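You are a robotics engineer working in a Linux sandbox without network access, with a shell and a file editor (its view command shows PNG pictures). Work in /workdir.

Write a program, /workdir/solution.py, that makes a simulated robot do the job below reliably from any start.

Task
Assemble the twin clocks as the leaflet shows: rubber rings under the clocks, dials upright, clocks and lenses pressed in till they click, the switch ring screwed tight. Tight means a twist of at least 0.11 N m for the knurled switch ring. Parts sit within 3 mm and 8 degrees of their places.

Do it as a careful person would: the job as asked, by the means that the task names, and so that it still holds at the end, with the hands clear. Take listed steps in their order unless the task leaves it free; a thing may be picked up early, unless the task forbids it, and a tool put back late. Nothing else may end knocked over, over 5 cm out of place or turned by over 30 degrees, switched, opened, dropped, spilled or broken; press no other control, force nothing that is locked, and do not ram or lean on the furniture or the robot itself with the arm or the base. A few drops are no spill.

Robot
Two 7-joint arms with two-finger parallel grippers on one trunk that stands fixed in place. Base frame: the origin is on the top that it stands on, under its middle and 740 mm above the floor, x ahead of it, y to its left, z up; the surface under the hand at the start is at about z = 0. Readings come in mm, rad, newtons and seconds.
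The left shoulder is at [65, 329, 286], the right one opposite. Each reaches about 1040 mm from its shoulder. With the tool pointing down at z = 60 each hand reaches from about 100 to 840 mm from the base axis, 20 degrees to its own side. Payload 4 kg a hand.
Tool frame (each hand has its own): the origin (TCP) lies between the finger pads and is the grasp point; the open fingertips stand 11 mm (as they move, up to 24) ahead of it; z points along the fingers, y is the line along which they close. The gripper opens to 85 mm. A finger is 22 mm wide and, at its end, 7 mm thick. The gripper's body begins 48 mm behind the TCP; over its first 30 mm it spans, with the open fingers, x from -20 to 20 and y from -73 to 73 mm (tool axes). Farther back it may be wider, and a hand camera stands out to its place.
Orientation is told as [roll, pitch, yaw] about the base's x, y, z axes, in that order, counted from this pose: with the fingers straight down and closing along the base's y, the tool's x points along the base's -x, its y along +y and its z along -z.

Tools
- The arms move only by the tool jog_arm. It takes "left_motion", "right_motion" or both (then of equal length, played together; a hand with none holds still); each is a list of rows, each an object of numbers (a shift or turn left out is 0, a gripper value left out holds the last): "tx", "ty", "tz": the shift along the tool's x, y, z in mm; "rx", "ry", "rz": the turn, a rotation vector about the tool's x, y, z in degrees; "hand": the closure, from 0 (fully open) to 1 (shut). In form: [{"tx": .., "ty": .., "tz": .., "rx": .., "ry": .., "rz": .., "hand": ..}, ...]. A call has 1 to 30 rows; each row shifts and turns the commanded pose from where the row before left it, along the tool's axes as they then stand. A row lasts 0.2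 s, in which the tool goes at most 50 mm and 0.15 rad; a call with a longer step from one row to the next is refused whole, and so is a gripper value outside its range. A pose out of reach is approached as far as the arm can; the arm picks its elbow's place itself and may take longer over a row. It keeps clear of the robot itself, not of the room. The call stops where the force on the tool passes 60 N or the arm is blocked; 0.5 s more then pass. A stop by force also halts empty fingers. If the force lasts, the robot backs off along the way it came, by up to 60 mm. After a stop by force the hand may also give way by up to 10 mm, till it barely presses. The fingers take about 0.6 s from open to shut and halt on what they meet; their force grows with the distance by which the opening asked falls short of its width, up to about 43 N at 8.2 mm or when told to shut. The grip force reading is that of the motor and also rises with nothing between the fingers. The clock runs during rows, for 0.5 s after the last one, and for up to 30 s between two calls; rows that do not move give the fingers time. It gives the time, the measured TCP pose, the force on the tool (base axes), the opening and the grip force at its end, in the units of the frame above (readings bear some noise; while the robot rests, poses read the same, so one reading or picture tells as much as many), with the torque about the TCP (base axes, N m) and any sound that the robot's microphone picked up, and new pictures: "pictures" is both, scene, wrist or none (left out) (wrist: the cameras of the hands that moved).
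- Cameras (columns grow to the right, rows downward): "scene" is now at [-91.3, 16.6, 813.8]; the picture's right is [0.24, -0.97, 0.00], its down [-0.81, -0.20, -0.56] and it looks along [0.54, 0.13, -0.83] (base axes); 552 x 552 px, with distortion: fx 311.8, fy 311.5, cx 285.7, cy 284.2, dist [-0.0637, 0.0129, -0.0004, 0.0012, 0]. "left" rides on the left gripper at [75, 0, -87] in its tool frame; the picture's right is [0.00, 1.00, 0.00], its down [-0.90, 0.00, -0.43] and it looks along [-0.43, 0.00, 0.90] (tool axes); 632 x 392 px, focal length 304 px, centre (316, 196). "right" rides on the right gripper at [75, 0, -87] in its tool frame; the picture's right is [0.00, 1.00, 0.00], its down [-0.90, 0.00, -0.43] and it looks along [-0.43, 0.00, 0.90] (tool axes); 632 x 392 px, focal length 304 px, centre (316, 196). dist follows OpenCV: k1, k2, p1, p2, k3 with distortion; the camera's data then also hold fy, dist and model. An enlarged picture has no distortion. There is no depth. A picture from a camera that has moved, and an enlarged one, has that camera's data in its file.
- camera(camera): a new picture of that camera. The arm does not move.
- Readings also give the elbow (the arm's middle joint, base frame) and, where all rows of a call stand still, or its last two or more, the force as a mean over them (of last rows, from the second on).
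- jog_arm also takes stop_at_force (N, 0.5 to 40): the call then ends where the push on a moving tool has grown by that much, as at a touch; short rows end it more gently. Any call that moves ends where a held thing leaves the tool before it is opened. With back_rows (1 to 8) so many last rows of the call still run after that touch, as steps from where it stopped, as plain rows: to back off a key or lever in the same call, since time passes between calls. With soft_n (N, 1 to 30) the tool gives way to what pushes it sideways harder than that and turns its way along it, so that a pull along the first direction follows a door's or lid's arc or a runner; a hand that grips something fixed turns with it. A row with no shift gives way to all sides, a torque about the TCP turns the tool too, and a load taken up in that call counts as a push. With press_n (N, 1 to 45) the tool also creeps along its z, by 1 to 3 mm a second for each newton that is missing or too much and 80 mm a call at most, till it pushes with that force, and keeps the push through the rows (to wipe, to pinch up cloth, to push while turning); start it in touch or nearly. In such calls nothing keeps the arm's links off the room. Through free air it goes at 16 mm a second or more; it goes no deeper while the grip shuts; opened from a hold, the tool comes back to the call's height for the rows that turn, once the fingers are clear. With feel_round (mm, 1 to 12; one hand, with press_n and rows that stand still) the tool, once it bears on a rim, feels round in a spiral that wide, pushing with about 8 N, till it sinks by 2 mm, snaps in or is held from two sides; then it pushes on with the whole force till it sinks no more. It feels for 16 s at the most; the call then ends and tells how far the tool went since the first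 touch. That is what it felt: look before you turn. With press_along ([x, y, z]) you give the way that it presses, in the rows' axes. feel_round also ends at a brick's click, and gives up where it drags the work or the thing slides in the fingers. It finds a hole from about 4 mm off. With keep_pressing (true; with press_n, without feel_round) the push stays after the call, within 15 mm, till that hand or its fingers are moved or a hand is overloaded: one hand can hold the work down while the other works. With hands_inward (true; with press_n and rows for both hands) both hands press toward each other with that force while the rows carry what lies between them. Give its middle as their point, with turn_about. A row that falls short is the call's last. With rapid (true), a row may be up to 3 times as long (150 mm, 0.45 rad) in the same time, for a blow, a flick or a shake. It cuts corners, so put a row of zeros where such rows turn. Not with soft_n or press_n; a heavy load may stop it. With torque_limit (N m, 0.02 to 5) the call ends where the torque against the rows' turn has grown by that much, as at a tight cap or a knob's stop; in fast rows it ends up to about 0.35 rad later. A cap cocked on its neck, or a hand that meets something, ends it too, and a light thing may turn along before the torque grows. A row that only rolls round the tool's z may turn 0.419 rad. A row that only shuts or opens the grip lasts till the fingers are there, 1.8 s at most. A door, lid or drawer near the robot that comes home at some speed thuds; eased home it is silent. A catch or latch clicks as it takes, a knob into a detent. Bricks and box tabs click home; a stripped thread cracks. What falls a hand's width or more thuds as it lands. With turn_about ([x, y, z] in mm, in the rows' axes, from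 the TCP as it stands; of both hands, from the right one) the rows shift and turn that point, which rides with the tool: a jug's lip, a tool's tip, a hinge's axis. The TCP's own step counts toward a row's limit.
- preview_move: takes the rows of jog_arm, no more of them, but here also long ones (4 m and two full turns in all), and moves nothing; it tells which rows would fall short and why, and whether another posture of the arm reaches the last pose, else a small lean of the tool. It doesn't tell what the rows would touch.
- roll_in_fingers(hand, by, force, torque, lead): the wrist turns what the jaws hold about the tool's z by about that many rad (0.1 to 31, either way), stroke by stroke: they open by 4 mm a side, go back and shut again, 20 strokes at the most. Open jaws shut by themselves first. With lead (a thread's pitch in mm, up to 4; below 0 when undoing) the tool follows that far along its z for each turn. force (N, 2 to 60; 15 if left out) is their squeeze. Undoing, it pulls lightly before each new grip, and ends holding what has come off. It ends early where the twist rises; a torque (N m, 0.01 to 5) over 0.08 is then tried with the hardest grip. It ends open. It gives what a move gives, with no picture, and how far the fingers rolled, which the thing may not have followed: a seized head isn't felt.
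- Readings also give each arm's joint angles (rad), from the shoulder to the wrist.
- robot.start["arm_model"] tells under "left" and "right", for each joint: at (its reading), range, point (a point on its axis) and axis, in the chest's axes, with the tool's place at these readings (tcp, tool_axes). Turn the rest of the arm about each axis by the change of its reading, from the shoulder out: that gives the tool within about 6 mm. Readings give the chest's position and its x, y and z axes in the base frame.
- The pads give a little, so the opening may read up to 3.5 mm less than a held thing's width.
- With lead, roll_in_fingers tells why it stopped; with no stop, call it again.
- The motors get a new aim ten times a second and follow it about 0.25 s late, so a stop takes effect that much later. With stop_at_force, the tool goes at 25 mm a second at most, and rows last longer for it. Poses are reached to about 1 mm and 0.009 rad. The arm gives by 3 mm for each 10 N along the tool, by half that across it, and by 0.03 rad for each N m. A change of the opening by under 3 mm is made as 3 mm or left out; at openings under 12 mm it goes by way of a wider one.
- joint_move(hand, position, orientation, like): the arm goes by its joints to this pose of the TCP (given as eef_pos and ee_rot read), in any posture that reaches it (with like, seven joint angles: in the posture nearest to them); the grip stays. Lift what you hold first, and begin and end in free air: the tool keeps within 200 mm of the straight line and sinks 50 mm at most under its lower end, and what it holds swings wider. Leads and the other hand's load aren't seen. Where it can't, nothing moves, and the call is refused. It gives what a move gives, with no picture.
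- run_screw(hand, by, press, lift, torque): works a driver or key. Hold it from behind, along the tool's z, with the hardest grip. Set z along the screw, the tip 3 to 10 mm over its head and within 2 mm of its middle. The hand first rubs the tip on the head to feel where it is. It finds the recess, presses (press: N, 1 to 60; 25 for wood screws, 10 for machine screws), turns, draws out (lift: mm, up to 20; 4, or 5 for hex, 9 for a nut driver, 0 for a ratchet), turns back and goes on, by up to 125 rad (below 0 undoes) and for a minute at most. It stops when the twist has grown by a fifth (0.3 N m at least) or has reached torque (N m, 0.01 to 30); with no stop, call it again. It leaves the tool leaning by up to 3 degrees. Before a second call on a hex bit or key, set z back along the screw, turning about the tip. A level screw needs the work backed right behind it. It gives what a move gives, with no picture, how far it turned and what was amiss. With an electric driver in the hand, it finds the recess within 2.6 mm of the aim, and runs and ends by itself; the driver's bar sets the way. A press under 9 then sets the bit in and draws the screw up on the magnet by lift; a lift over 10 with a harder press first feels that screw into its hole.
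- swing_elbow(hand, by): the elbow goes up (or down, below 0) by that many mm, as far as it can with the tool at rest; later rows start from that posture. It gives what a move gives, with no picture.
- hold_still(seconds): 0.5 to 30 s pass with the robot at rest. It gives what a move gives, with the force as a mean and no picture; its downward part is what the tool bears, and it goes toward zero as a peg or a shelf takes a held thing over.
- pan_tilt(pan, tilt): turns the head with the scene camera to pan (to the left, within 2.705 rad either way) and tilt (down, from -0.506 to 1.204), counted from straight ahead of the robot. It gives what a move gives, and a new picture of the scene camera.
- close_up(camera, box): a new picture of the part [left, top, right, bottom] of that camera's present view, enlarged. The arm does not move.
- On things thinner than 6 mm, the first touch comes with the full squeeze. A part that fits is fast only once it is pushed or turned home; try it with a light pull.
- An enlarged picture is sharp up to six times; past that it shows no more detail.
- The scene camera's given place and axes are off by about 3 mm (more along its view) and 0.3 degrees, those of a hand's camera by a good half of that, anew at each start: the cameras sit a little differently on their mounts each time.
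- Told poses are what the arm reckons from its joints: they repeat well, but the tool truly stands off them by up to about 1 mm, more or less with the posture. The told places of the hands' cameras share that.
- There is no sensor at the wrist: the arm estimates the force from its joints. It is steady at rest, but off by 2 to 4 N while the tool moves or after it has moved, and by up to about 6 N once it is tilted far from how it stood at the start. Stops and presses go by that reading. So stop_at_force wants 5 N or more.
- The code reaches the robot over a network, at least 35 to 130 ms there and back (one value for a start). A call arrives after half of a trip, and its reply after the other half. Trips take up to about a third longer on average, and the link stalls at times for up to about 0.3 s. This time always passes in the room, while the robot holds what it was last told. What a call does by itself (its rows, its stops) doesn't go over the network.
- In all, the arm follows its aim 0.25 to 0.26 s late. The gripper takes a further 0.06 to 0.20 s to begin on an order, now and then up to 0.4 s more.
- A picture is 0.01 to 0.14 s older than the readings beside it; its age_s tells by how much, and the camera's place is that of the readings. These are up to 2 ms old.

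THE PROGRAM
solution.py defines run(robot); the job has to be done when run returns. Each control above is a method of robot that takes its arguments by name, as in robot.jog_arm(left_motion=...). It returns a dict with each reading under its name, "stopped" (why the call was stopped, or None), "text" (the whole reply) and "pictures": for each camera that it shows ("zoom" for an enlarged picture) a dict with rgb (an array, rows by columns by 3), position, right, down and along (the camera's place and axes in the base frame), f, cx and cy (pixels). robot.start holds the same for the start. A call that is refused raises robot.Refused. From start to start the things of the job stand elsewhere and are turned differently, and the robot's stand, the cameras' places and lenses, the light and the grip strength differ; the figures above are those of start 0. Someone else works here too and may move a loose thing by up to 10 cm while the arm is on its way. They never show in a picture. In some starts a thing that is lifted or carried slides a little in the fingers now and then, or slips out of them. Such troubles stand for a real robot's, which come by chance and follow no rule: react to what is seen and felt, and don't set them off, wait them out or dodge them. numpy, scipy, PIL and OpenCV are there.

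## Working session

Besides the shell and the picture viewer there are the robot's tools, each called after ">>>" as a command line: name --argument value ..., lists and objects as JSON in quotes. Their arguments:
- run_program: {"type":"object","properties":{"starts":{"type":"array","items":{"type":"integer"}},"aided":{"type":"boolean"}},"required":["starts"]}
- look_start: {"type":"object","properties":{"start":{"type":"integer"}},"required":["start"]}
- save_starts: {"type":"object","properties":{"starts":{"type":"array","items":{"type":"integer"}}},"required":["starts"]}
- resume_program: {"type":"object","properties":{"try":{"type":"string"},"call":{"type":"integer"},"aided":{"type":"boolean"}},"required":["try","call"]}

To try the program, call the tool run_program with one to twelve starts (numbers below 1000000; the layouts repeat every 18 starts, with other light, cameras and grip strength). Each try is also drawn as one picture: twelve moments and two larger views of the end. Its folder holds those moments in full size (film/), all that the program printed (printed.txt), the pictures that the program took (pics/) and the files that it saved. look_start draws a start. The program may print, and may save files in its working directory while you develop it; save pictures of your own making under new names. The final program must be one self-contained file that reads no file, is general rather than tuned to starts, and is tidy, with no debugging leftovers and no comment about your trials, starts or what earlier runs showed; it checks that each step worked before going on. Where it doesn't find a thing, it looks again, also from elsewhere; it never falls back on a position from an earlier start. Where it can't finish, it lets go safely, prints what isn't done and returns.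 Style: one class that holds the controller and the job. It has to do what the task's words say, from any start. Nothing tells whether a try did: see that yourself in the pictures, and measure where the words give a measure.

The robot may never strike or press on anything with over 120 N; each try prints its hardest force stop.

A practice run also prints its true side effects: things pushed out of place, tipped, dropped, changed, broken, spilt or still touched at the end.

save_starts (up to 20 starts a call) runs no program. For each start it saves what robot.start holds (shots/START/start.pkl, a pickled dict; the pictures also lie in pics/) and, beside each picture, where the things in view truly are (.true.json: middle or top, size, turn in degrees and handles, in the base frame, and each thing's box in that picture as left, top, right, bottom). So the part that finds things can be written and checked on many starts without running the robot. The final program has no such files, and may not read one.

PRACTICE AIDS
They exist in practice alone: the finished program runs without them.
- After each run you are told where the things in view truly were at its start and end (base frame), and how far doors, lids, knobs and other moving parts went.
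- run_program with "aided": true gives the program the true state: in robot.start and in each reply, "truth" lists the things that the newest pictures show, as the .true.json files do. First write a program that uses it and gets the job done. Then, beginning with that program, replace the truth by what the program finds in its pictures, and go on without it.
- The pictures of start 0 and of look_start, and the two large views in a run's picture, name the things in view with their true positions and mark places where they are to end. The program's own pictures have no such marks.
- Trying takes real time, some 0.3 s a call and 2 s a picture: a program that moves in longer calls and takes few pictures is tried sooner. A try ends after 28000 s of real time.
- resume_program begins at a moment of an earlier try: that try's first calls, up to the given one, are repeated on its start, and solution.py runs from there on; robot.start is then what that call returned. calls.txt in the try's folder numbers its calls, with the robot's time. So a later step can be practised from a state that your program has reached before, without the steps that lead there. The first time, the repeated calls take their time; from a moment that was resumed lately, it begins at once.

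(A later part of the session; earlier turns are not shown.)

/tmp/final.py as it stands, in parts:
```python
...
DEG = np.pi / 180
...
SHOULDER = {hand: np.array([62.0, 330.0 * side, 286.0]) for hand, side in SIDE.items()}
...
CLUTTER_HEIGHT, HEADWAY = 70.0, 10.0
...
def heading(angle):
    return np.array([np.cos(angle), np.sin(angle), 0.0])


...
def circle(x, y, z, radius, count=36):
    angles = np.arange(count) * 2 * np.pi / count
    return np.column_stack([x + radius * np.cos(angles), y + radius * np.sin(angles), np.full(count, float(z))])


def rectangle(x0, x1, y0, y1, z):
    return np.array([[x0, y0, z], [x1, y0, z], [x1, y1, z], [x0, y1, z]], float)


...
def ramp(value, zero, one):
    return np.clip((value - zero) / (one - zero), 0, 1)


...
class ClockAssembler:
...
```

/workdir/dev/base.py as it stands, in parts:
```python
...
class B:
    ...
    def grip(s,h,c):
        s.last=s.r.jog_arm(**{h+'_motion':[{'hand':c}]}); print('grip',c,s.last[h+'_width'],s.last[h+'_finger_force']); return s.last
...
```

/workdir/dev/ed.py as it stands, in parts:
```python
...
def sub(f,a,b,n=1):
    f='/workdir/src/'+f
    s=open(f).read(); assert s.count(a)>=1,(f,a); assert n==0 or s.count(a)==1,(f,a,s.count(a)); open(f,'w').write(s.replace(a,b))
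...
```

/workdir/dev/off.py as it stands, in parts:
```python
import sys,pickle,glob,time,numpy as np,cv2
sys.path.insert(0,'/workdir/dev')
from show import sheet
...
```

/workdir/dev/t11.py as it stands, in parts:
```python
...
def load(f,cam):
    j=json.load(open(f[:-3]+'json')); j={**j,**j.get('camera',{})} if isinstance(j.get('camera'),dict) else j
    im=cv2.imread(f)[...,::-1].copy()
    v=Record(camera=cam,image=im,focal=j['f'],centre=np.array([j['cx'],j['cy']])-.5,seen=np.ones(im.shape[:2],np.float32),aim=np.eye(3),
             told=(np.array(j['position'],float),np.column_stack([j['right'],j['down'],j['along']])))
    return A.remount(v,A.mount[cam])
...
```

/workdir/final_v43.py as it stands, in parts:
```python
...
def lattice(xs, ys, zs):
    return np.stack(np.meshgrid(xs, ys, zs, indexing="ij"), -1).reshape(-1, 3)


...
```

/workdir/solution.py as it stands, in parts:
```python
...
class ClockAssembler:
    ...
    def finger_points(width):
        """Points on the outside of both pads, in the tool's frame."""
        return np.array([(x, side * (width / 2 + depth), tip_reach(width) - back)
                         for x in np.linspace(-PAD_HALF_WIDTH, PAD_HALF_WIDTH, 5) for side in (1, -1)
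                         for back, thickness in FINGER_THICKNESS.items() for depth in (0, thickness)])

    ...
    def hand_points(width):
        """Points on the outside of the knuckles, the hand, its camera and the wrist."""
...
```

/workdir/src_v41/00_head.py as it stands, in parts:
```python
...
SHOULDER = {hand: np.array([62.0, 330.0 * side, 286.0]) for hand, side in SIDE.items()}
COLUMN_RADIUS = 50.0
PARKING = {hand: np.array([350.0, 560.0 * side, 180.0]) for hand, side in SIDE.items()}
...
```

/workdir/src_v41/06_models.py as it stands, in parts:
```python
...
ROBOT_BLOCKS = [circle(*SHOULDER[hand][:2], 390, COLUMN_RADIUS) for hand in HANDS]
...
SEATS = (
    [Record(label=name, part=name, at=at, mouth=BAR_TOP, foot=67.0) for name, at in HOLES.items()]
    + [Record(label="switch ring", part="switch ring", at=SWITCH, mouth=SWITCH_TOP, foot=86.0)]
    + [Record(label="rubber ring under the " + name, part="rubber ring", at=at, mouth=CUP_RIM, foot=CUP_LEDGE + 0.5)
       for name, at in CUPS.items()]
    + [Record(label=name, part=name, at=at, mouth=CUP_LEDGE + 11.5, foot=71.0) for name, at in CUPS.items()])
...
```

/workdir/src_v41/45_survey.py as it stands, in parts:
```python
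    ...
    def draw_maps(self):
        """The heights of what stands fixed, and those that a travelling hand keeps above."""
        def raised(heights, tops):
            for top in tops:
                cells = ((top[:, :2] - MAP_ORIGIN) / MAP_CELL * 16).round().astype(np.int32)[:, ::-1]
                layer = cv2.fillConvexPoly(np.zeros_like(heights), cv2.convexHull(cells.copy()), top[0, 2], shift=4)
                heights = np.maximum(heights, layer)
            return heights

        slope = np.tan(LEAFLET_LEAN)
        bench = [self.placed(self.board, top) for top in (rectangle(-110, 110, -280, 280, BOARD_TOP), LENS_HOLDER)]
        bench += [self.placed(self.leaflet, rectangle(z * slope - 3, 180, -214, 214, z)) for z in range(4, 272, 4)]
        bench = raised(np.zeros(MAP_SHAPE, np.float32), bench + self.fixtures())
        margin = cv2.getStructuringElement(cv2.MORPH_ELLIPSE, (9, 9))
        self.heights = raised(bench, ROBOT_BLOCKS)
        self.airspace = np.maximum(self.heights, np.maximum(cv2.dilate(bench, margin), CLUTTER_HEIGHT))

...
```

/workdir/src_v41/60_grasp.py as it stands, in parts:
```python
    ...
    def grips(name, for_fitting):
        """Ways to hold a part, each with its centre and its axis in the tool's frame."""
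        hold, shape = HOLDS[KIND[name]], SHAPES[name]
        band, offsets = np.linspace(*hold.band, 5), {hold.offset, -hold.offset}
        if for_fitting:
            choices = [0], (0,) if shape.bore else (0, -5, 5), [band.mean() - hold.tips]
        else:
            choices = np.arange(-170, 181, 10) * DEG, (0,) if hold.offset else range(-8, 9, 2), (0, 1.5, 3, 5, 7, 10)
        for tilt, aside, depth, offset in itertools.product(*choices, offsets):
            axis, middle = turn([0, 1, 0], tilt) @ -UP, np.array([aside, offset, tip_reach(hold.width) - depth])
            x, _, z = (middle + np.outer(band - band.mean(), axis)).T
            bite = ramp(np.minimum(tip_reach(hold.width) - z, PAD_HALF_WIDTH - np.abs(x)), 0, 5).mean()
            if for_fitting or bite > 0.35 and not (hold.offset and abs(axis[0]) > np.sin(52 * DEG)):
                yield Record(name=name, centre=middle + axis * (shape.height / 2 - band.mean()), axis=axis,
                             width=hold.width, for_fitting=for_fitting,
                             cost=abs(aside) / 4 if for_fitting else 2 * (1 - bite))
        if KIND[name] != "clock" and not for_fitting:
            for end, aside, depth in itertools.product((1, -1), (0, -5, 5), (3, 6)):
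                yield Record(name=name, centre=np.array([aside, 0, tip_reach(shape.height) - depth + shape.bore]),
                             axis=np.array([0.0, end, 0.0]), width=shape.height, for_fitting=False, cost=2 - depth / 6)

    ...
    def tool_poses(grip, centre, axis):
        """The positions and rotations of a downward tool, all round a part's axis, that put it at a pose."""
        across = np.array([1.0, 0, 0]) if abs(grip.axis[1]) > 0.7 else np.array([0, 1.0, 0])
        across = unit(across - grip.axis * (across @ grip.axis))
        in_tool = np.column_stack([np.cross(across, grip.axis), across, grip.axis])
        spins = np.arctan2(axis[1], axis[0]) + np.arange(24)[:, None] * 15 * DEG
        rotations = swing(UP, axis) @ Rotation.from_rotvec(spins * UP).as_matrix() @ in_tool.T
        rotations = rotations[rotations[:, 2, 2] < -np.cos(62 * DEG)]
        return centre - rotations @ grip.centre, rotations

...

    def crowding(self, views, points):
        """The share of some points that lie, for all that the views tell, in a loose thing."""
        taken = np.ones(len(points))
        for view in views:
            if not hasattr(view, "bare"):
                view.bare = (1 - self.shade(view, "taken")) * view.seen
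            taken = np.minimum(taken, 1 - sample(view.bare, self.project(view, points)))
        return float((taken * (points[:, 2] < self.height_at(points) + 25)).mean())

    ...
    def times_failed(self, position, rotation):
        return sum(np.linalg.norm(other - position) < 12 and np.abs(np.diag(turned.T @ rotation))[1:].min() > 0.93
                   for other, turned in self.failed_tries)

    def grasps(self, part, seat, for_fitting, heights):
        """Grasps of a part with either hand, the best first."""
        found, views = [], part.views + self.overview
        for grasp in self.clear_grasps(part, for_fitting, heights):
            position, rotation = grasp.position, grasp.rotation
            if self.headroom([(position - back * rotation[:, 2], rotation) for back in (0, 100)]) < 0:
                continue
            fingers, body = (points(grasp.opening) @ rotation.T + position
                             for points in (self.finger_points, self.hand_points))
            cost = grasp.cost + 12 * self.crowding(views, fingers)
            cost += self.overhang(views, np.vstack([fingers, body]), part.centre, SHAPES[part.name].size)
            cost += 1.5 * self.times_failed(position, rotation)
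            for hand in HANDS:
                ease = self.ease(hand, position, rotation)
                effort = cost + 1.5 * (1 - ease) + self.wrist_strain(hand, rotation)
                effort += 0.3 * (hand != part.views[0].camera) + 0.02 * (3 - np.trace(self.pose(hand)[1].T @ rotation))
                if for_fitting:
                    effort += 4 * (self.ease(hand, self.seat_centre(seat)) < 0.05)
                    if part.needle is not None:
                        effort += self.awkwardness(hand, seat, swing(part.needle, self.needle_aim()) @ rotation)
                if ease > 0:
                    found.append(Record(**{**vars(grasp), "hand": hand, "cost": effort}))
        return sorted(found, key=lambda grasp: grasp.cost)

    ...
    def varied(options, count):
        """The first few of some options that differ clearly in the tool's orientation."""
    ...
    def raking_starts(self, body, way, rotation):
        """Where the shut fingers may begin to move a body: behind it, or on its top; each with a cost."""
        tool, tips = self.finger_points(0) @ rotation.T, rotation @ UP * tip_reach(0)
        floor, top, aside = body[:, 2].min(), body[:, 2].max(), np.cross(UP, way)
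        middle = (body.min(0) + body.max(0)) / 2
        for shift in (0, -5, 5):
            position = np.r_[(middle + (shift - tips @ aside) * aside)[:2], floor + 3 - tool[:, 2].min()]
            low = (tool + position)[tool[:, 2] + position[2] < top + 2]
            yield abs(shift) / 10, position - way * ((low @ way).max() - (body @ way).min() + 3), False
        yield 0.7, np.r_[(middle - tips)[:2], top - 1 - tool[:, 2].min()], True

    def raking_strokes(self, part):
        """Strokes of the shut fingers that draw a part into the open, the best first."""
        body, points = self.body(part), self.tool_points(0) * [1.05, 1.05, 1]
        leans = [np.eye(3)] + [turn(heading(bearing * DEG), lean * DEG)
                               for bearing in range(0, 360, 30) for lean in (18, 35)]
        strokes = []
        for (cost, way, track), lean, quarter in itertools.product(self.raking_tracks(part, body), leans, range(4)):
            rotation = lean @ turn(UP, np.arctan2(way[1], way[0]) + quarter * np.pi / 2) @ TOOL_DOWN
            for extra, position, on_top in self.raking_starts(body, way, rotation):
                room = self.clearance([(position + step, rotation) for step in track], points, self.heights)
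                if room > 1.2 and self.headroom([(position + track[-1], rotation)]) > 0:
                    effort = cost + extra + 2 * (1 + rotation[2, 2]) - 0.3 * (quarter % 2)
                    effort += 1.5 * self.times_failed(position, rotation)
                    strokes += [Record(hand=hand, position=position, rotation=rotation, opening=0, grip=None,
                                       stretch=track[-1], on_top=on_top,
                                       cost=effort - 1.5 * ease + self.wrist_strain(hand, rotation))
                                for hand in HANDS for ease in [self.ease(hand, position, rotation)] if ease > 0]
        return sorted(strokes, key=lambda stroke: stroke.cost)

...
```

```bash
cd /workdir && cp final_v43.py solution.py && grep yaw runs/045_start77016/log.txt; python - <<'E'
import pickle,numpy as np,sys
sys.path.insert(0,'/workdir')
import final_v43 as S
A=S.ClockAssembler
out=pickle.load(open('runs/045_start77016/exp.pkl','rb'))
C=np.array([62,330.])
import itertools
short=lambda w:{'the arm would meet the robot\'s body':'B','the arm would meet the other arm':'O'}.get(w,'J' if 'joint' in w else w[:6])
for yaw in sorted({o['yaw'] for o in out}):
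    print('yaw',yaw)
    for lean in (25,35,45):
        line=''
        for phi in (-90,-75,-60,-40):
            for o in out:
                if (o['yaw'],o['lean'],o['phi'])==(yaw,lean,phi):
                    p,R=o['pose']
                    f=A.finger_points(0)@R.T+p; h=A.hand_points(0)@R.T+p
                    df=np.linalg.norm(f[:,:2]-C,axis=1).min(); dh=np.linalg.norm(h[:,:2]-C,axis=1).min()
                    line+=' %s%3d/%3d'%(short(o['why']) or '-',df,dh) if o['row']>2 else ' %s  ---  '%short(o['why'])
            line+=' |'
        print(lean,line)
E
rm -rf __pycache__
```

```text
yaw 0 True [0.414, 0.71, -1.028, 1.957, 0.353, 0.361, 1.655]
yaw -90 True [0.576, 0.585, -0.737, 1.96, -0.3, 0.363, 0.684]
yaw -180 True [0.848, 0.487, -0.335, 1.972, -0.813, 0.475, -0.428]
yaw 90 True [1.091, 0.457, 0.003, 1.979, -1.025, 0.609, -1.824]
yaw -180
25  B 61/ 70 B 61/ 70 B 59/ 63 B 54/ 54 | B 60/ 68 B 63/ 70 B 67/ 66 B 66/ 59 | B 58/ 65 B 69/ 72 B 74/ 67 B 76/ 61 | B 60/ 63 B 78/ 74 B 87/ 70 B  ---   |
35  B 42/ 60 B 42/ 60 B 46/ 61 B 45/ 56 | - 41/ 59 B 46/ 63 B 53/ 64 B 58/ 60 | B 43/ 60 B 53/ 67 B 64/ 67 B 72/ 63 | B 45/ 59 B 66/ 71 B 84/ 71 B 91/ 70 |
45  - 41/ 65 B  ---   B  ---   B  ---   | - 42/ 66 - 40/ 63 - 37/ 55 B 46/ 57 | - 42/ 65 - 39/ 60 B 49/ 60 B 64/ 64 | B 44/ 64 B 52/ 65 B 72/ 68 B 90/ 72 |
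yaw -90
25  B 74/ 41 B 74/ 41 B 69/ 38 B 61/ 38 | B 70/ 40 B 79/ 44 B 82/ 41 O  ---   | B 66/ 40 B 85/ 45 O  ---   O  ---   | B 62/ 42 O  ---   O  ---   O  ---   |
35  B 50/ 41 B 50/ 41 B 53/ 39 B 52/ 36 | B 47/ 39 B 54/ 42 B 63/ 38 B 71/ 39 | B 41/ 39 B 63/ 43 B 78/ 40 O  ---   | - 39/ 49 B 81/ 43 O  ---   O  ---   |
45  - 40/ 53 B  ---   B  ---   B  ---   | - 40/ 54 - 39/ 49 B 41/ 43 B 54/ 39 | - 40/ 59 B 40/ 42 B 56/ 44 B 77/ 39 | - 40/ 61 B 55/ 41 B 87/ 44 O  ---   |
yaw 0
25  B 61/ 70 B 61/ 70 B 59/ 63 B 54/ 54 | B 60/ 68 B 63/ 70 B 67/ 66 B 66/ 59 | B 58/ 65 B 69/ 72 B 74/ 67 B 76/ 61 | B 60/ 63 B 78/ 74 B 87/ 70 B  ---   |
35  B 44/ 62 B 42/ 60 B 46/ 61 B 45/ 56 | - 41/ 59 B 46/ 63 B 53/ 64 B 58/ 60 | B 43/ 60 B 53/ 67 B 64/ 67 B 72/ 63 | B 45/ 59 B 66/ 71 B 84/ 71 B  ---   |
45  - 41/ 65 - 41/ 65 B  ---   B  ---   | - 42/ 66 - 40/ 63 - 37/ 55 B 46/ 57 | - 42/ 65 - 39/ 60 B 49/ 60 B 64/ 64 | B 44/ 64 B 52/ 65 B 72/ 68 B 90/ 72 |
yaw 90
25  B 44/ 56 B 44/ 56 B 49/ 57 B  ---   | B 42/ 54 B 45/ 57 B 54/ 60 B 63/ 58 | B 42/ 54 B 51/ 60 B 64/ 66 B 72/ 60 | B 46/ 56 B 63/ 63 B 79/ 68 B 85/ 63 |
35  - 39/ 57 - 39/ 57 B 39/ 54 B 42/ 52 | - 39/ 58 - 38/ 55 - 37/ 49 B 47/ 53 | - 39/ 57 B 39/ 54 B 42/ 50 B 60/ 59 | - 39/ 54 B 47/ 56 B 63/ 62 B 83/ 67 |
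45  - 40/ 64 B  ---   B  ---   B  ---   | - 40/ 65 - 39/ 61 - 37/ 54 B 42/ 52 | - 40/ 64 - 38/ 58 B 40/ 52 B 49/ 52 | - 40/ 61 B 41/ 55 B 44/ 47 B 69/ 61 |
```

View /workdir/runs/045_start77016/base_view.png

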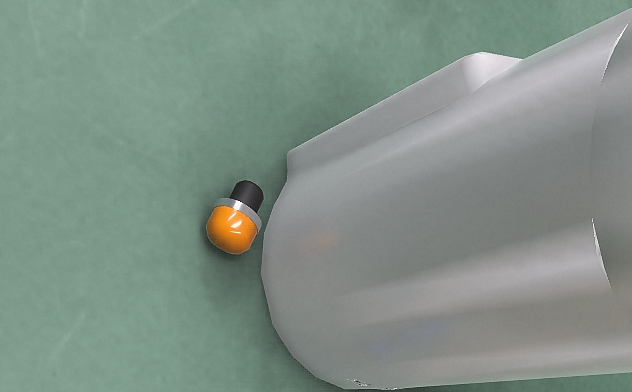

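```bash
cd /workdir && ls runs/045_start77016/pics | tail -4; python - <<'E'
import pickle,numpy as np,sys,itertools,json,glob
sys.path.insert(0,'/workdir')
import final_v43 as S
from scipy.optimize import least_squares
A=S.ClockAssembler
out=[o for o in pickle.load(open('runs/045_start77016/exp.pkl','rb')) if 2<o['row']<31 and 'body' in o['why']]
C=np.array([62,330.])
print(len(out))
for w in (0,10,20,30,40,60,85):
    d=np.array([np.linalg.norm((A.hand_points(w)[:-24]@o['pose'][1].T+o['pose'][0])[:,:2]-C,axis=1).min() for o in out])
    az=np.array([o['az'] for o in out])
    print(w,[(a,round(d[az==a].mean(),1),round(d[az==a].std(),1)) for a in (-70,-110,-130,-145)])
def box(hx,hy,z0,z1):
    return S.lattice(np.linspace(-hx,hx,7),np.linspace(-hy,hy,9),np.linspace(-z0,-z1,5))
def res(v):
    hx,hy,z0,R,cx=v
    return [np.linalg.norm((box(hx,hy,z0,z0+40)@o['pose'][1].T+o['pose'][0])[:,:2]-C-[cx,0],axis=1).min()-R for o in out]
r=least_squares(res,[25,40,48,55,0],loss='soft_l1',diff_step=1e-3)
print(r.x.round(1),np.std(r.fun).round(2),np.percentile(r.fun,[0,5,50,95,100]).round(1))
f=sorted(glob.glob('runs/045_start77016/pics/*zoom*.json'))
f.sort(key=lambda x:int(x.split('/')[-1].split('_')[0]))
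f=[x for x in f if 'true' not in x][-1]
j=json.load(open(f)); print(f,{k:j[k] for k in j if k!='text'})
E
rm -rf __pycache__
```

```text
037_zoom.json
037_zoom.png
042_zoom.json
042_zoom.png
132
0 [(-70, np.float64(65.4), np.float64(7.7)), (-110, np.float64(68.9), np.float64(9.6)), (-130, np.float64(66.2), np.float64(8.6)), (-145, np.float64(61.5), np.float64(6.3))]
10 [(-70, np.float64(62.5), np.float64(8.0)), (-110, np.float64(66.4), np.float64(9.7)), (-130, np.float64(63.1), np.float64(8.6)), (-145, np.float64(58.5), np.float64(6.3))]
20 [(-70, np.float64(59.9), np.float64(8.7)), (-110, np.float64(64.0), np.float64(10.2)), (-130, np.float64(60.2), np.float64(8.6)), (-145, np.float64(55.5), np.float64(6.3))]
30 [(-70, np.float64(57.7), np.float64(9.7)), (-110, np.float64(61.9), np.float64(11.3)), (-130, np.float64(57.5), np.float64(8.9)), (-145, np.float64(52.7), np.float64(6.3))]
40 [(-70, np.float64(55.7), np.float64(11.1)), (-110, np.float64(60.0), np.float64(12.8)), (-130, np.float64(55.2), np.float64(9.6)), (-145, np.float64(50.2), np.float64(6.4))]
60 [(-70, np.float64(52.6), np.float64(14.4)), (-110, np.float64(56.5), np.float64(16.6)), (-130, np.float64(51.3), np.float64(12.5)), (-145, np.float64(46.2), np.float64(7.5))]
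85 [(-70, np.float64(49.9), np.float64(19.3)), (-110, np.float64(52.4), np.float64(22.7)), (-130, np.float64(47.9), np.float64(18.2)), (-145, np.float64(43.2), np.float64(11.3))]
[-0.  11.6 73.  99.2  3.6] 8.23 [-9.9 -7.5  0.1 21.2 28. ]
runs/045_start77016/pics/042_zoom.json {'position': [104.0, 120.6, 264.5], 'right': [0.0773, 0.8622, 0.5006], 'down': [0.9847, -0.1447, 0.0971], 'along': [0.1563, 0.4855, -0.8602], 'f': 799.8, 'cx': 242.3, 'cy': 515.7, 'age_s': 0.054}
```

```bash
cd /workdir && python - <<'E'
import pickle,numpy as np,sys,itertools,json,glob
sys.path.insert(0,'/workdir')
import final_v43 as S
from scipy.optimize import least_squares
A=S.ClockAssembler
al=[o for o in pickle.load(open('runs/045_start77016/exp.pkl','rb')) if 2<o['row']<31 and 'body' in o['why']]
out=[o for o in al if o['yaw']!=-90]
C=np.array([62,330.])
for w in (0,10,20,30,40,60,85):
    d=np.array([np.linalg.norm((A.hand_points(w)[:-24]@o['pose'][1].T+o['pose'][0])[:,:2]-C,axis=1).min() for o in out])
    az=np.array([o['az'] for o in out]); y=np.array([o['yaw']==90 for o in out])
    print(w,[(a,float(round(d[az==a].mean(),1)),float(round(d[az==a].std(),1))) for a in (-70,-110,-130,-145)],d[y].mean().round(1),d[~y].mean().round(1))
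def box(hx,hy,z0,z1):
    return S.lattice(np.linspace(-hx,hx,7),np.linspace(-hy,hy,9),np.linspace(-z0,-z1,5))
for g in ([25,40,48,55,0],[10,20,70,70,0],[30,40,80,60,0]):
    def res(v):
        hx,hy,z0,R,cx=v
        return [np.linalg.norm((box(hx,hy,z0,z0+60)@o['pose'][1].T+o['pose'][0])[:,:2]-C-[cx,0],axis=1).min()-R for o in out]
    r=least_squares(res,g,loss='soft_l1',diff_step=1e-3)
    print(r.x.round(1),np.std(r.fun).round(2),np.percentile(r.fun,[0,5,50,95,100]).round(1))
# geometry of the box from the picture
j=json.load(open('runs/045_start77016/pics/042_zoom.json'))
ax=np.array([j['right'],j['down'],j['along']]).T; p=np.array(j['position'])
def on(u,v,z):
    r=ax@np.array([(u-j['cx'])/j['f'],(v-j['cy'])/j['f'],1]); return (p+r*(z-p[2])/r[2]).round(1)
print('lens',on(235,218,9)); 
for u,v in ((288,152),(287,180),(262,270),(275,325),(315,370)): print((u,v),on(u,v,0),np.linalg.norm(on(u,v,0)[:2]-C).round(1))
for z in (50,60,70,80,90): print(z,on(470,55,z),on(522,59,z))
E
rm -rf __pycache__
```

```text
0 [(-70, 62.6, 4.7), (-110, 65.6, 6.2), (-130, 63.7, 6.1), (-145, 60.4, 5.4)] 57.7 65.2
10 [(-70, 59.0, 3.7), (-110, 62.3, 4.7), (-130, 60.3, 5.4), (-145, 57.3, 5.3)] 56.5 61.0
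20 [(-70, 55.7, 2.9), (-110, 59.2, 3.7), (-130, 57.0, 4.7), (-145, 54.3, 5.2)] 55.5 56.9
30 [(-70, 52.7, 2.7), (-110, 56.2, 3.5), (-130, 54.0, 4.4), (-145, 51.4, 5.2)] 54.9 53.0
40 [(-70, 49.9, 3.4), (-110, 53.4, 4.4), (-130, 51.2, 4.7), (-145, 48.8, 5.2)] 54.6 49.2
60 [(-70, 45.1, 6.1), (-110, 48.0, 7.8), (-130, 46.0, 7.6), (-145, 44.3, 6.1)] 55.4 41.9
85 [(-70, 40.2, 10.8), (-110, 41.0, 13.6), (-130, 40.7, 13.2), (-145, 40.5, 9.8)] 58.3 33.3
[-0.  18.4 78.2 95.6  4.1] 2.97 [-6.9 -4.7  0.2  4.5 11.2]
[-0.  18.2 75.3 94.5  2.9] 2.96 [-7.3 -4.6  0.1  4.8 11.2]
[-0.  18.7 74.7 93.9  3. ] 2.95 [-7.1 -4.3  0.1  4.9 11.1]
lens [ 44.2 271.3   9. ]
(288, 152) [ 17.3 302.    0. ] 52.7
(287, 180) [ 27.4 300.7   0. ] 45.3
(262, 270) [ 60.5 286.7   0. ] 43.3
(275, 325) [ 80.9 290.8   0. ] 43.5
(315, 370) [ 98.9 308.2   0. ] 42.9
50 [ -3.8 346.4  50. ] [ -5.8 372.5  50. ]
60 [  1.2 335.9  60. ] [ -0.6 360.7  60. ]
70 [  6.2 325.3  70. ] [  4.5 349.   70. ]
80 [ 11.3 314.8  80. ] [  9.6 337.3  80. ]
90 [ 16.3 304.3  90. ] [ 14.7 325.5  90. ]
```

```bash
cd /workdir && cp -r src src_v43 && python - <<'E'
import sys
sys.path.insert(0,'/workdir/dev')
from ed import sub
sub('00_head.py','COLUMN_RADIUS = 50.0','COLUMN_RADIUS, COLUMN_BERTH = 47.5, 57.0')
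E
grep -n "ROBOT_BLOCKS\|COLUMN_RADIUS" src/*.py; grep -n "tool_poses" src/*.py; sed -n '/def hands_for/,/def examine/p' final_v43.py; for r in 041_start1008 043_start77004 042_start40014; do echo $r; awk '$2>150 && $2<345 && $4!="preview_move"' runs/$r/calls.txt | awk '{printf "%d%s ", $2,substr($4,1,1)}'; echo; done
```

```text
src/00_head.py:32:COLUMN_RADIUS, COLUMN_BERTH = 47.5, 57.0
src/06_models.py:19:ROBOT_BLOCKS = [circle(*SHOULDER[hand][:2], 390, COLUMN_RADIUS) for hand in HANDS]
src/06_models.py:20:ROBOT_BLOCKS += [circle(-20, 0, 800, 50), rectangle(-20, 72, -32, 32, 90)]
src/45_survey.py:24:        self.heights = raised(bench, ROBOT_BLOCKS)
src/45_survey.py:29:        blocks = ROBOT_BLOCKS + ([] if on_housing else self.fixtures())
src/60_grasp.py:26:    def tool_poses(grip, centre, axis):
src/60_grasp.py:43:            positions, rotations = self.tool_poses(grip, -UP * (shape.corners @ swing(UP, axis)[2]).min(), axis)
src/60_grasp.py:83:            positions, rotations = self.tool_poses(grip, part.centre, part.axis)
    def hands_for(self, point):
        return sorted(HANDS, key=lambda hand: -self.ease(hand, point + 60 * UP) - 1e-4 * SIDE[hand] * (point[1] - 200))

    def two_views(self, point, radius, hands):
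        for hand in hands:
            self.use(hand)
            views = self.look_at(hand, point, radius)
            views += self.look_at(hand, point, radius, views) if views else []
            if len(views) == 2:
                return views
        return []

    @staticmethod
    def upright(part):
        return angle_between(part.axis, UP) < 7 * DEG

    @staticmethod
    def plausible(part):
        edges, shades = part.scores.mean(0)
        if KIND[part.name] == "lens" and part.axis[2] > -0.5 and shades < 0.15:
            return False
        return edges > 0.36 and part.score > 0.6

    @staticmethod
    def body(part):
        return SHAPES[part.name].corners @ swing(UP, part.axis).T + part.centre

    def sunken(self, part, seat):
        """Whether a pose would put a part deeper into the housing than it can go."""
        corners, miss = self.body(part), part.centre - self.seat_centre(seat)
        if part.axis[2] < 0.8 and np.mean(corners[:, 2] < self.height_at(corners) - 8) > 0.4:
            return True
        return np.linalg.norm(miss[:2]) < 12 and miss[2] < -5

    def settled(self, part):
        """Puts a part that lies all but on the ground right onto it."""
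        corners = self.body(part)
        lowest = corners[corners[:, 2].argmin()]
        gap = lowest[2] - self.height_at(lowest)
        if abs(gap) < 2.5 and lowest[2] < 30:
            part.centre = part.centre - gap * UP
        return part

    def examine(self, seat, point):
041_start1008
151j 151c 152j 158j 159j 160j 162j 162c 167j 169j 170j 171j 173j 179j 179c 179c 185j 185c 187j 187c 190j 191j 191c 192j 195j 196j 198j 199j 203j 203c 203c 205j 207j 209j 211j 212j 213j 213c 215j 216c 219j 219c 219c 223j 223c 225j 225c 229j 230j 230c 231j 235j 236j 237j 238j 241j 242c 242c 244j 245j 248j 250j 251j 252j 252c 253j 253c 258j 258c 258c 261c 261c 266j 266c 269j 270c 273j 280j 280c 284j 284c 298j 298c 304j 308j 308c 309j 315j 316j 317j 319j 319c 326j 327j 329j 330j 332j 336j 336c 336c 343j 343c 
043_start77004
153j 153c 156j 157c 162j 165j 165c 166j 172j 173j 174j 176j 176c 180j 181j 183j 184j 185j 189j 189c 190c 195j 195c 198j 198c 201j 202c 207j 212j 212c 213j 217j 218j 219j 220j 220c 224j 225j 227j 228j 230j 237j 237c 237c 243j 243c 245j 245c 248j 250j 250c 251j 254j 255j 256j 258j 261j 261c 261c 263j 265j 267j 269j 270j 271j 271c 272j 272c 276j 276c 276c 282j 282c 284j 285c 287j 289j 289c 290j 294j 295j 296j 297j 300j 300c 300c 302j 303j 306j 
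042_start40014
152j 154j 162j 162c 166j 166c 173j 176j 176c 177j 183j 184j 185j 187j 189j 193j 193c 193c 202j 202c 208j 212j 212c 215j 215c 218j 218c 220j 220c 223j 223c 225j 225c 229j 229c 231j 231c 235j 235c 236j 236c 241j 241c 242j 242c 247j 252j 252c 257j 257c 266j 266c 266c 273j 273c 276j 276c 278j 287j 287c 293j 295j 295c 302j 306j 306c 310j 310c 315j 322j 325j 325c 326j 332j 333j 334j 336j 336c 343j 344j 
```

```bash
cd /workdir && python - <<'E'
import sys
sys.path.insert(0,'/workdir/dev')
from ed import sub
sub('06_models.py','''ROBOT_BLOCKS += [circle(-20, 0, 800, 50)''','''ROBOT_BLOCKS += [rectangle(x - 54, x, y - 29, y + 29, 90) for x, y, _ in SHOULDER.values()]
ROBOT_BLOCKS += [circle(-20, 0, 800, 50)''')
sub('45_survey.py','''        self.airspace = np.maximum(self.heights, np.maximum(cv2.dilate(bench, margin), CLUTTER_HEIGHT))''',
'''        self.airspace = np.maximum(cv2.dilate(self.heights, None), cv2.dilate(bench, margin)).clip(CLUTTER_HEIGHT)''')
sub('60_grasp.py','''        spins = np.arctan2(axis[1], axis[0]) + np.arange(24)[:, None] * 15 * DEG
''','''        spins = np.arctan2(axis[1], axis[0]) + np.arange(0, 360, 5 if endwise else 15)[:, None] * DEG
''')
sub('60_grasp.py','''        across = np.array([1.0, 0, 0]) if abs(grip.axis[1]) > 0.7 else np.array([0, 1.0, 0])
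''','''        endwise = abs(grip.axis[1]) > 0.7
        across = np.array([1.0, 0, 0]) if endwise else np.array([0, 1.0, 0])
''')
sub('60_grasp.py','''itertools.product((1, -1), (0, -5, 5), (3, 6)):''','''itertools.product((1, -1), (0, -2.5, 2.5, -5, 5), (3, 6)):''')
sub('60_grasp.py','''    def crowding(self, views, points):''','''    def cramp(self, position, rotation):
        """A cost for bringing the hand's body nearer to an arm's column than the robot allows."""
        body = self.hand_points(25) @ rotation.T + position
        distance = min(np.linalg.norm((body - shoulder)[:, :2], axis=1).min() for shoulder in SHOULDER.values())
        return 4 * ramp(distance, COLUMN_BERTH + 8, COLUMN_BERTH - 4)

    def crowding(self, views, points):''')
sub('60_grasp.py','''            cost += 1.5 * self.times_failed(position, rotation)
''','''            cost += 1.5 * self.times_failed(position, rotation) + self.cramp(position, rotation)
''')
sub('60_grasp.py','''                    effort += 1.5 * self.times_failed(position, rotation)
''','''                    effort += 1.5 * self.times_failed(position, rotation) + self.cramp(position, rotation)
''')
sub('60_grasp.py','''for lean in (18, 35)]''','''for lean in (18, 32, 44)]''')
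sub('60_grasp.py','''        yield 0.7, np.r_[(middle - tips)[:2], top - 1 - tool[:, 2].min()], True
''','''        lowest = tool[tool[:, 2] < tool[:, 2].min() + 1].mean(0)
        yield 1.2, np.r_[middle[:2], top - 1] - lowest, True
''')
E
sh build.sh; cp solution.py /tmp/dbg.py; cp final_v43.py solution.py; python final.py /tmp/fin.py
cat > dev/t20.py <<'E'
import sys,time,importlib.util,numpy as np
sp=importlib.util.spec_from_file_location('S',sys.argv[1]); S=importlib.util.module_from_spec(sp); sp.loader.exec_module(S)
np.set_printoptions(precision=2,suppress=True,linewidth=200)
class R:
    class Refused(Exception): pass
    start={'clock':0.0,'left_eef_pos':[350,560,180],'left_ee_rot':[0,0,1.2],'right_eef_pos':[150,200,150],'right_ee_rot':[0,0,-1.2]}
A=S.ClockAssembler(R()); A.board=np.array([271,50,0.]); A.housing=np.array([269,50,0.]); A.leaflet=np.array([478,43,0.08]); A.draw_maps()
A.crowding=lambda v,p:0
C=np.array([62,330.])
def d(o):
    b=A.hand_points(25)@o.rotation.T+o.position; return np.linalg.norm(b[:,:2]-C,axis=1).min()
for c,h in (((41.6,270.8,9),-33),((37,281,9),-20),((37,281,9),160),((62,274,9),0),((105,295,9),50),((118,330,9),90),((105,368,9),-50),((20,285,9),-45)):
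    part=S.Record(name='orange lens',centre=np.array(c,float),axis=S.heading(h*S.DEG),views=[S.Record(camera='right')],needle=None)
    print(c,h)
    for k,f in (('grasp',lambda:A.grasps(part,S.SEATS[1],False,A.heights)),('erode',lambda:A.grasps(part,S.SEATS[1],False,S.cv2.erode(A.heights,np.ones((3,3),np.uint8))-4)),('rake',lambda:A.raking_strokes(part))):
        t=time.time(); o=list(A.varied(f(),30))
        print('  ',k,len(o),'%.1fs'%(time.time()-t),'ok-ish',sum(d(x)>58 for x in o),'first8',sum(d(x)>58 for x in o[:8]))
        for x in o[:2]: print('       ',x.hand[0],'%.1f d=%.0f'%(x.cost,d(x)),x.position.round(),x.rotation[:,2],x.rotation[:,0],(x.stretch.round(),x.on_top) if k=='rake' else (x.grip.centre.round(1),x.opening))
E
python dev/t20.py /tmp/fin.py
```

```text
2007 lines; long: []
debug left: []
attrs never read: set()
(41.6, 270.8, 9) -33
   grasp 1 1.8s ok-ish 1 first8 1
        r 8.3 d=63 [ 37. 263.  28.] [ 0.23  0.35 -0.91] [-0.49 -0.76 -0.42] (array([ 0. ,  0. , 20.9]), np.float64(41.0))
   erode 3 1.9s ok-ish 2 first8 2
        r 6.8 d=66 [ 36. 262.  27.] [ 0.27  0.42 -0.87] [-0.47 -0.73 -0.5 ] (array([ 0. ,  0. , 20.9]), np.float64(41.0))
        l 7.6 d=69 [ 35. 261.  26.] [ 0.31  0.48 -0.82] [-0.45 -0.69 -0.57] (array([ 0. ,  0. , 20.9]), np.float64(41.0))
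   rake 30 2.4s ok-ish 30 first8 8
        r -4.1 d=65 [  5. 271.  31.] [ 0.46  0.26 -0.85] [ 0.87 -0.31  0.37] (array([ 58., -16.,   0.]), False)
        r -4.1 d=66 [  9. 266.  29.] [ 0.26  0.46 -0.85] [ 0.95 -0.29  0.14] (array([ 58., -16.,   0.]), False)
(37, 281, 9) -20
   grasp 0 1.9s ok-ish 0 first8 0
   erode 1 1.9s ok-ish 1 first8 1
        r 7.3 d=65 [ 32. 267.  25.] [ 0.17  0.47 -0.87] [-0.3  -0.81 -0.5 ] (array([-5. ,  0. , 20.9]), np.float64(41.0))
   rake 30 1.2s ok-ish 16 first8 8
        r -3.2 d=72 [ -4. 281.  29.] [ 0.6   0.35 -0.72] [-0.74  0.57 -0.35] (array([ 52., -30.,   0.]), False)
        r -3.2 d=72 [ -4. 281.  29.] [ 0.6   0.35 -0.72] [ 0.74 -0.57  0.35] (array([ 52., -30.,   0.]), False)
(37, 281, 9) 160
   grasp 0 1.8s ok-ish 0 first8 0
   erode 1 1.9s ok-ish 1 first8 1
        r 7.3 d=65 [ 32. 267.  25.] [ 0.17  0.47 -0.87] [-0.3  -0.81 -0.5 ] (array([-5. ,  0. , 20.9]), np.float64(41.0))
   rake 24 1.2s ok-ish 10 first8 8
        r -3.2 d=70 [ -2. 282.  29.] [ 0.6   0.35 -0.72] [-0.74  0.57 -0.35] (array([ 52., -30.,   0.]), False)
        r -3.2 d=70 [ -2. 282.  29.] [ 0.6   0.35 -0.72] [ 0.74 -0.57  0.35] (array([ 52., -30.,   0.]), False)
(62, 274, 9) 0
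   grasp 0 1.8s ok-ish 0 first8 0
   erode 2 1.9s ok-ish 1 first8 1
        r 6.5 d=65 [ 62. 262.  26.] [ 0.    0.57 -0.82] [ 0.   -0.82 -0.57] (array([ 0. ,  0. , 20.9]), np.float64(41.0))
        r 9.1 d=56 [ 62. 266.  25.] [ 0.    0.34 -0.94] [ 0.   -0.94 -0.34] (array([-2.5,  0. , 17.9]), np.float64(41.0))
   rake 30 1.3s ok-ish 28 first8 8
        r -3.3 d=67 [ 31. 264.  30.] [ 0.26  0.46 -0.85] [-0.19 -0.84 -0.51] (array([ 58., -16.,   0.]), False)
        r -3.3 d=69 [ 32. 258.  31.] [ 0.26  0.46 -0.85] [ 0.07 -0.89 -0.46] (array([60.,  0.,  0.]), False)
(105, 295, 9) 50
   grasp 0 1.8s ok-ish 0 first8 0
   erode 4 1.9s ok-ish 3 first8 3
        r 6.1 d=69 [116. 286.  24.] [-0.59  0.49 -0.64] [-0.49  0.41  0.77] (array([-2.5,  0. , 20.9]), np.float64(41.0))
        r 6.1 d=64 [114. 287.  26.] [-0.44  0.37 -0.82] [ 0.63 -0.53 -0.57] (array([ 0. ,  0. , 20.9]), np.float64(41.0))
   rake 30 1.3s ok-ish 30 first8 8
        r -2.5 d=68 [133. 308.  29.] [-0.46  0.26 -0.85] [ 0.73 -0.42 -0.53] (array([-30., -52.,   0.]), False)
        r -2.5 d=69 [ 98. 264.  30.] [-0.26  0.46 -0.85] [ 0.63 -0.58 -0.51] (array([42., 42.,  0.]), False)
(118, 330, 9) 90
   grasp 0 1.7s ok-ish 0 first8 0
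   erode 5 1.7s ok-ish 4 first8 4
        l 6.9 d=78 [135. 330.  22.] [-0.87  0.   -0.5 ] [-0.5  -0.    0.87] (array([-2.5,  0. , 20.9]), np.float64(41.0))
        r 7.2 d=65 [130. 330.  26.] [-0.57  0.   -0.82] [ 0.82  0.   -0.57] (array([ 0. ,  0. , 20.9]), np.float64(41.0))
   rake 30 1.3s ok-ish 30 first8 8
        r -2.6 d=65 [134. 352.  31.] [-0.46  0.26 -0.85] [ 0.89  0.07 -0.46] (array([ -0., -60.,   0.]), False)
        r -2.3 d=67 [128. 299.  30.] [-0.46  0.26 -0.85] [ 0.84 -0.19 -0.51] (array([16., 58.,  0.]), False)
(105, 368, 9) -50
   grasp 0 1.8s ok-ish 0 first8 0
   erode 3 1.9s ok-ish 3 first8 3
        l 6.6 d=80 [118. 379.  22.] [-0.66 -0.56 -0.5 ] [-0.38 -0.32  0.87] (array([-2.5,  0. , 20.9]), np.float64(41.0))
        l 7.2 d=71 [115. 376.  26.] [-0.54 -0.45 -0.71] [ 0.54  0.45 -0.71] (array([ 2.5,  0. , 20.9]), np.float64(41.0))
   rake 30 1.5s ok-ish 30 first8 8
        l -1.5 d=75 [ 97. 400.  29.] [-0.35 -0.6  -0.72] [ 0.57  0.47 -0.67] (array([ 42., -42.,   0.]), False)
        l -1.4 d=71 [100. 396.  29.] [-0.6  -0.35 -0.72] [ 0.47  0.57 -0.67] (array([ 42., -42.,   0.]), False)
(20, 285, 9) -45
   grasp 0 1.8s ok-ish 0 first8 0
   erode 0 1.9s ok-ish 0 first8 0
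   rake 30 1.6s ok-ish 30 first8 8
        r -3.5 d=65 [-10. 287.  28.] [ 0.26  0.46 -0.85] [ 0.87 -0.5  -0.  ] (array([ 52., -30.,   0.]), False)
        r -3.5 d=65 [-10. 287.  28.] [ 0.26  0.46 -0.85] [-0.87  0.5   0.  ] (array([ 52., -30.,   0.]), False)
```

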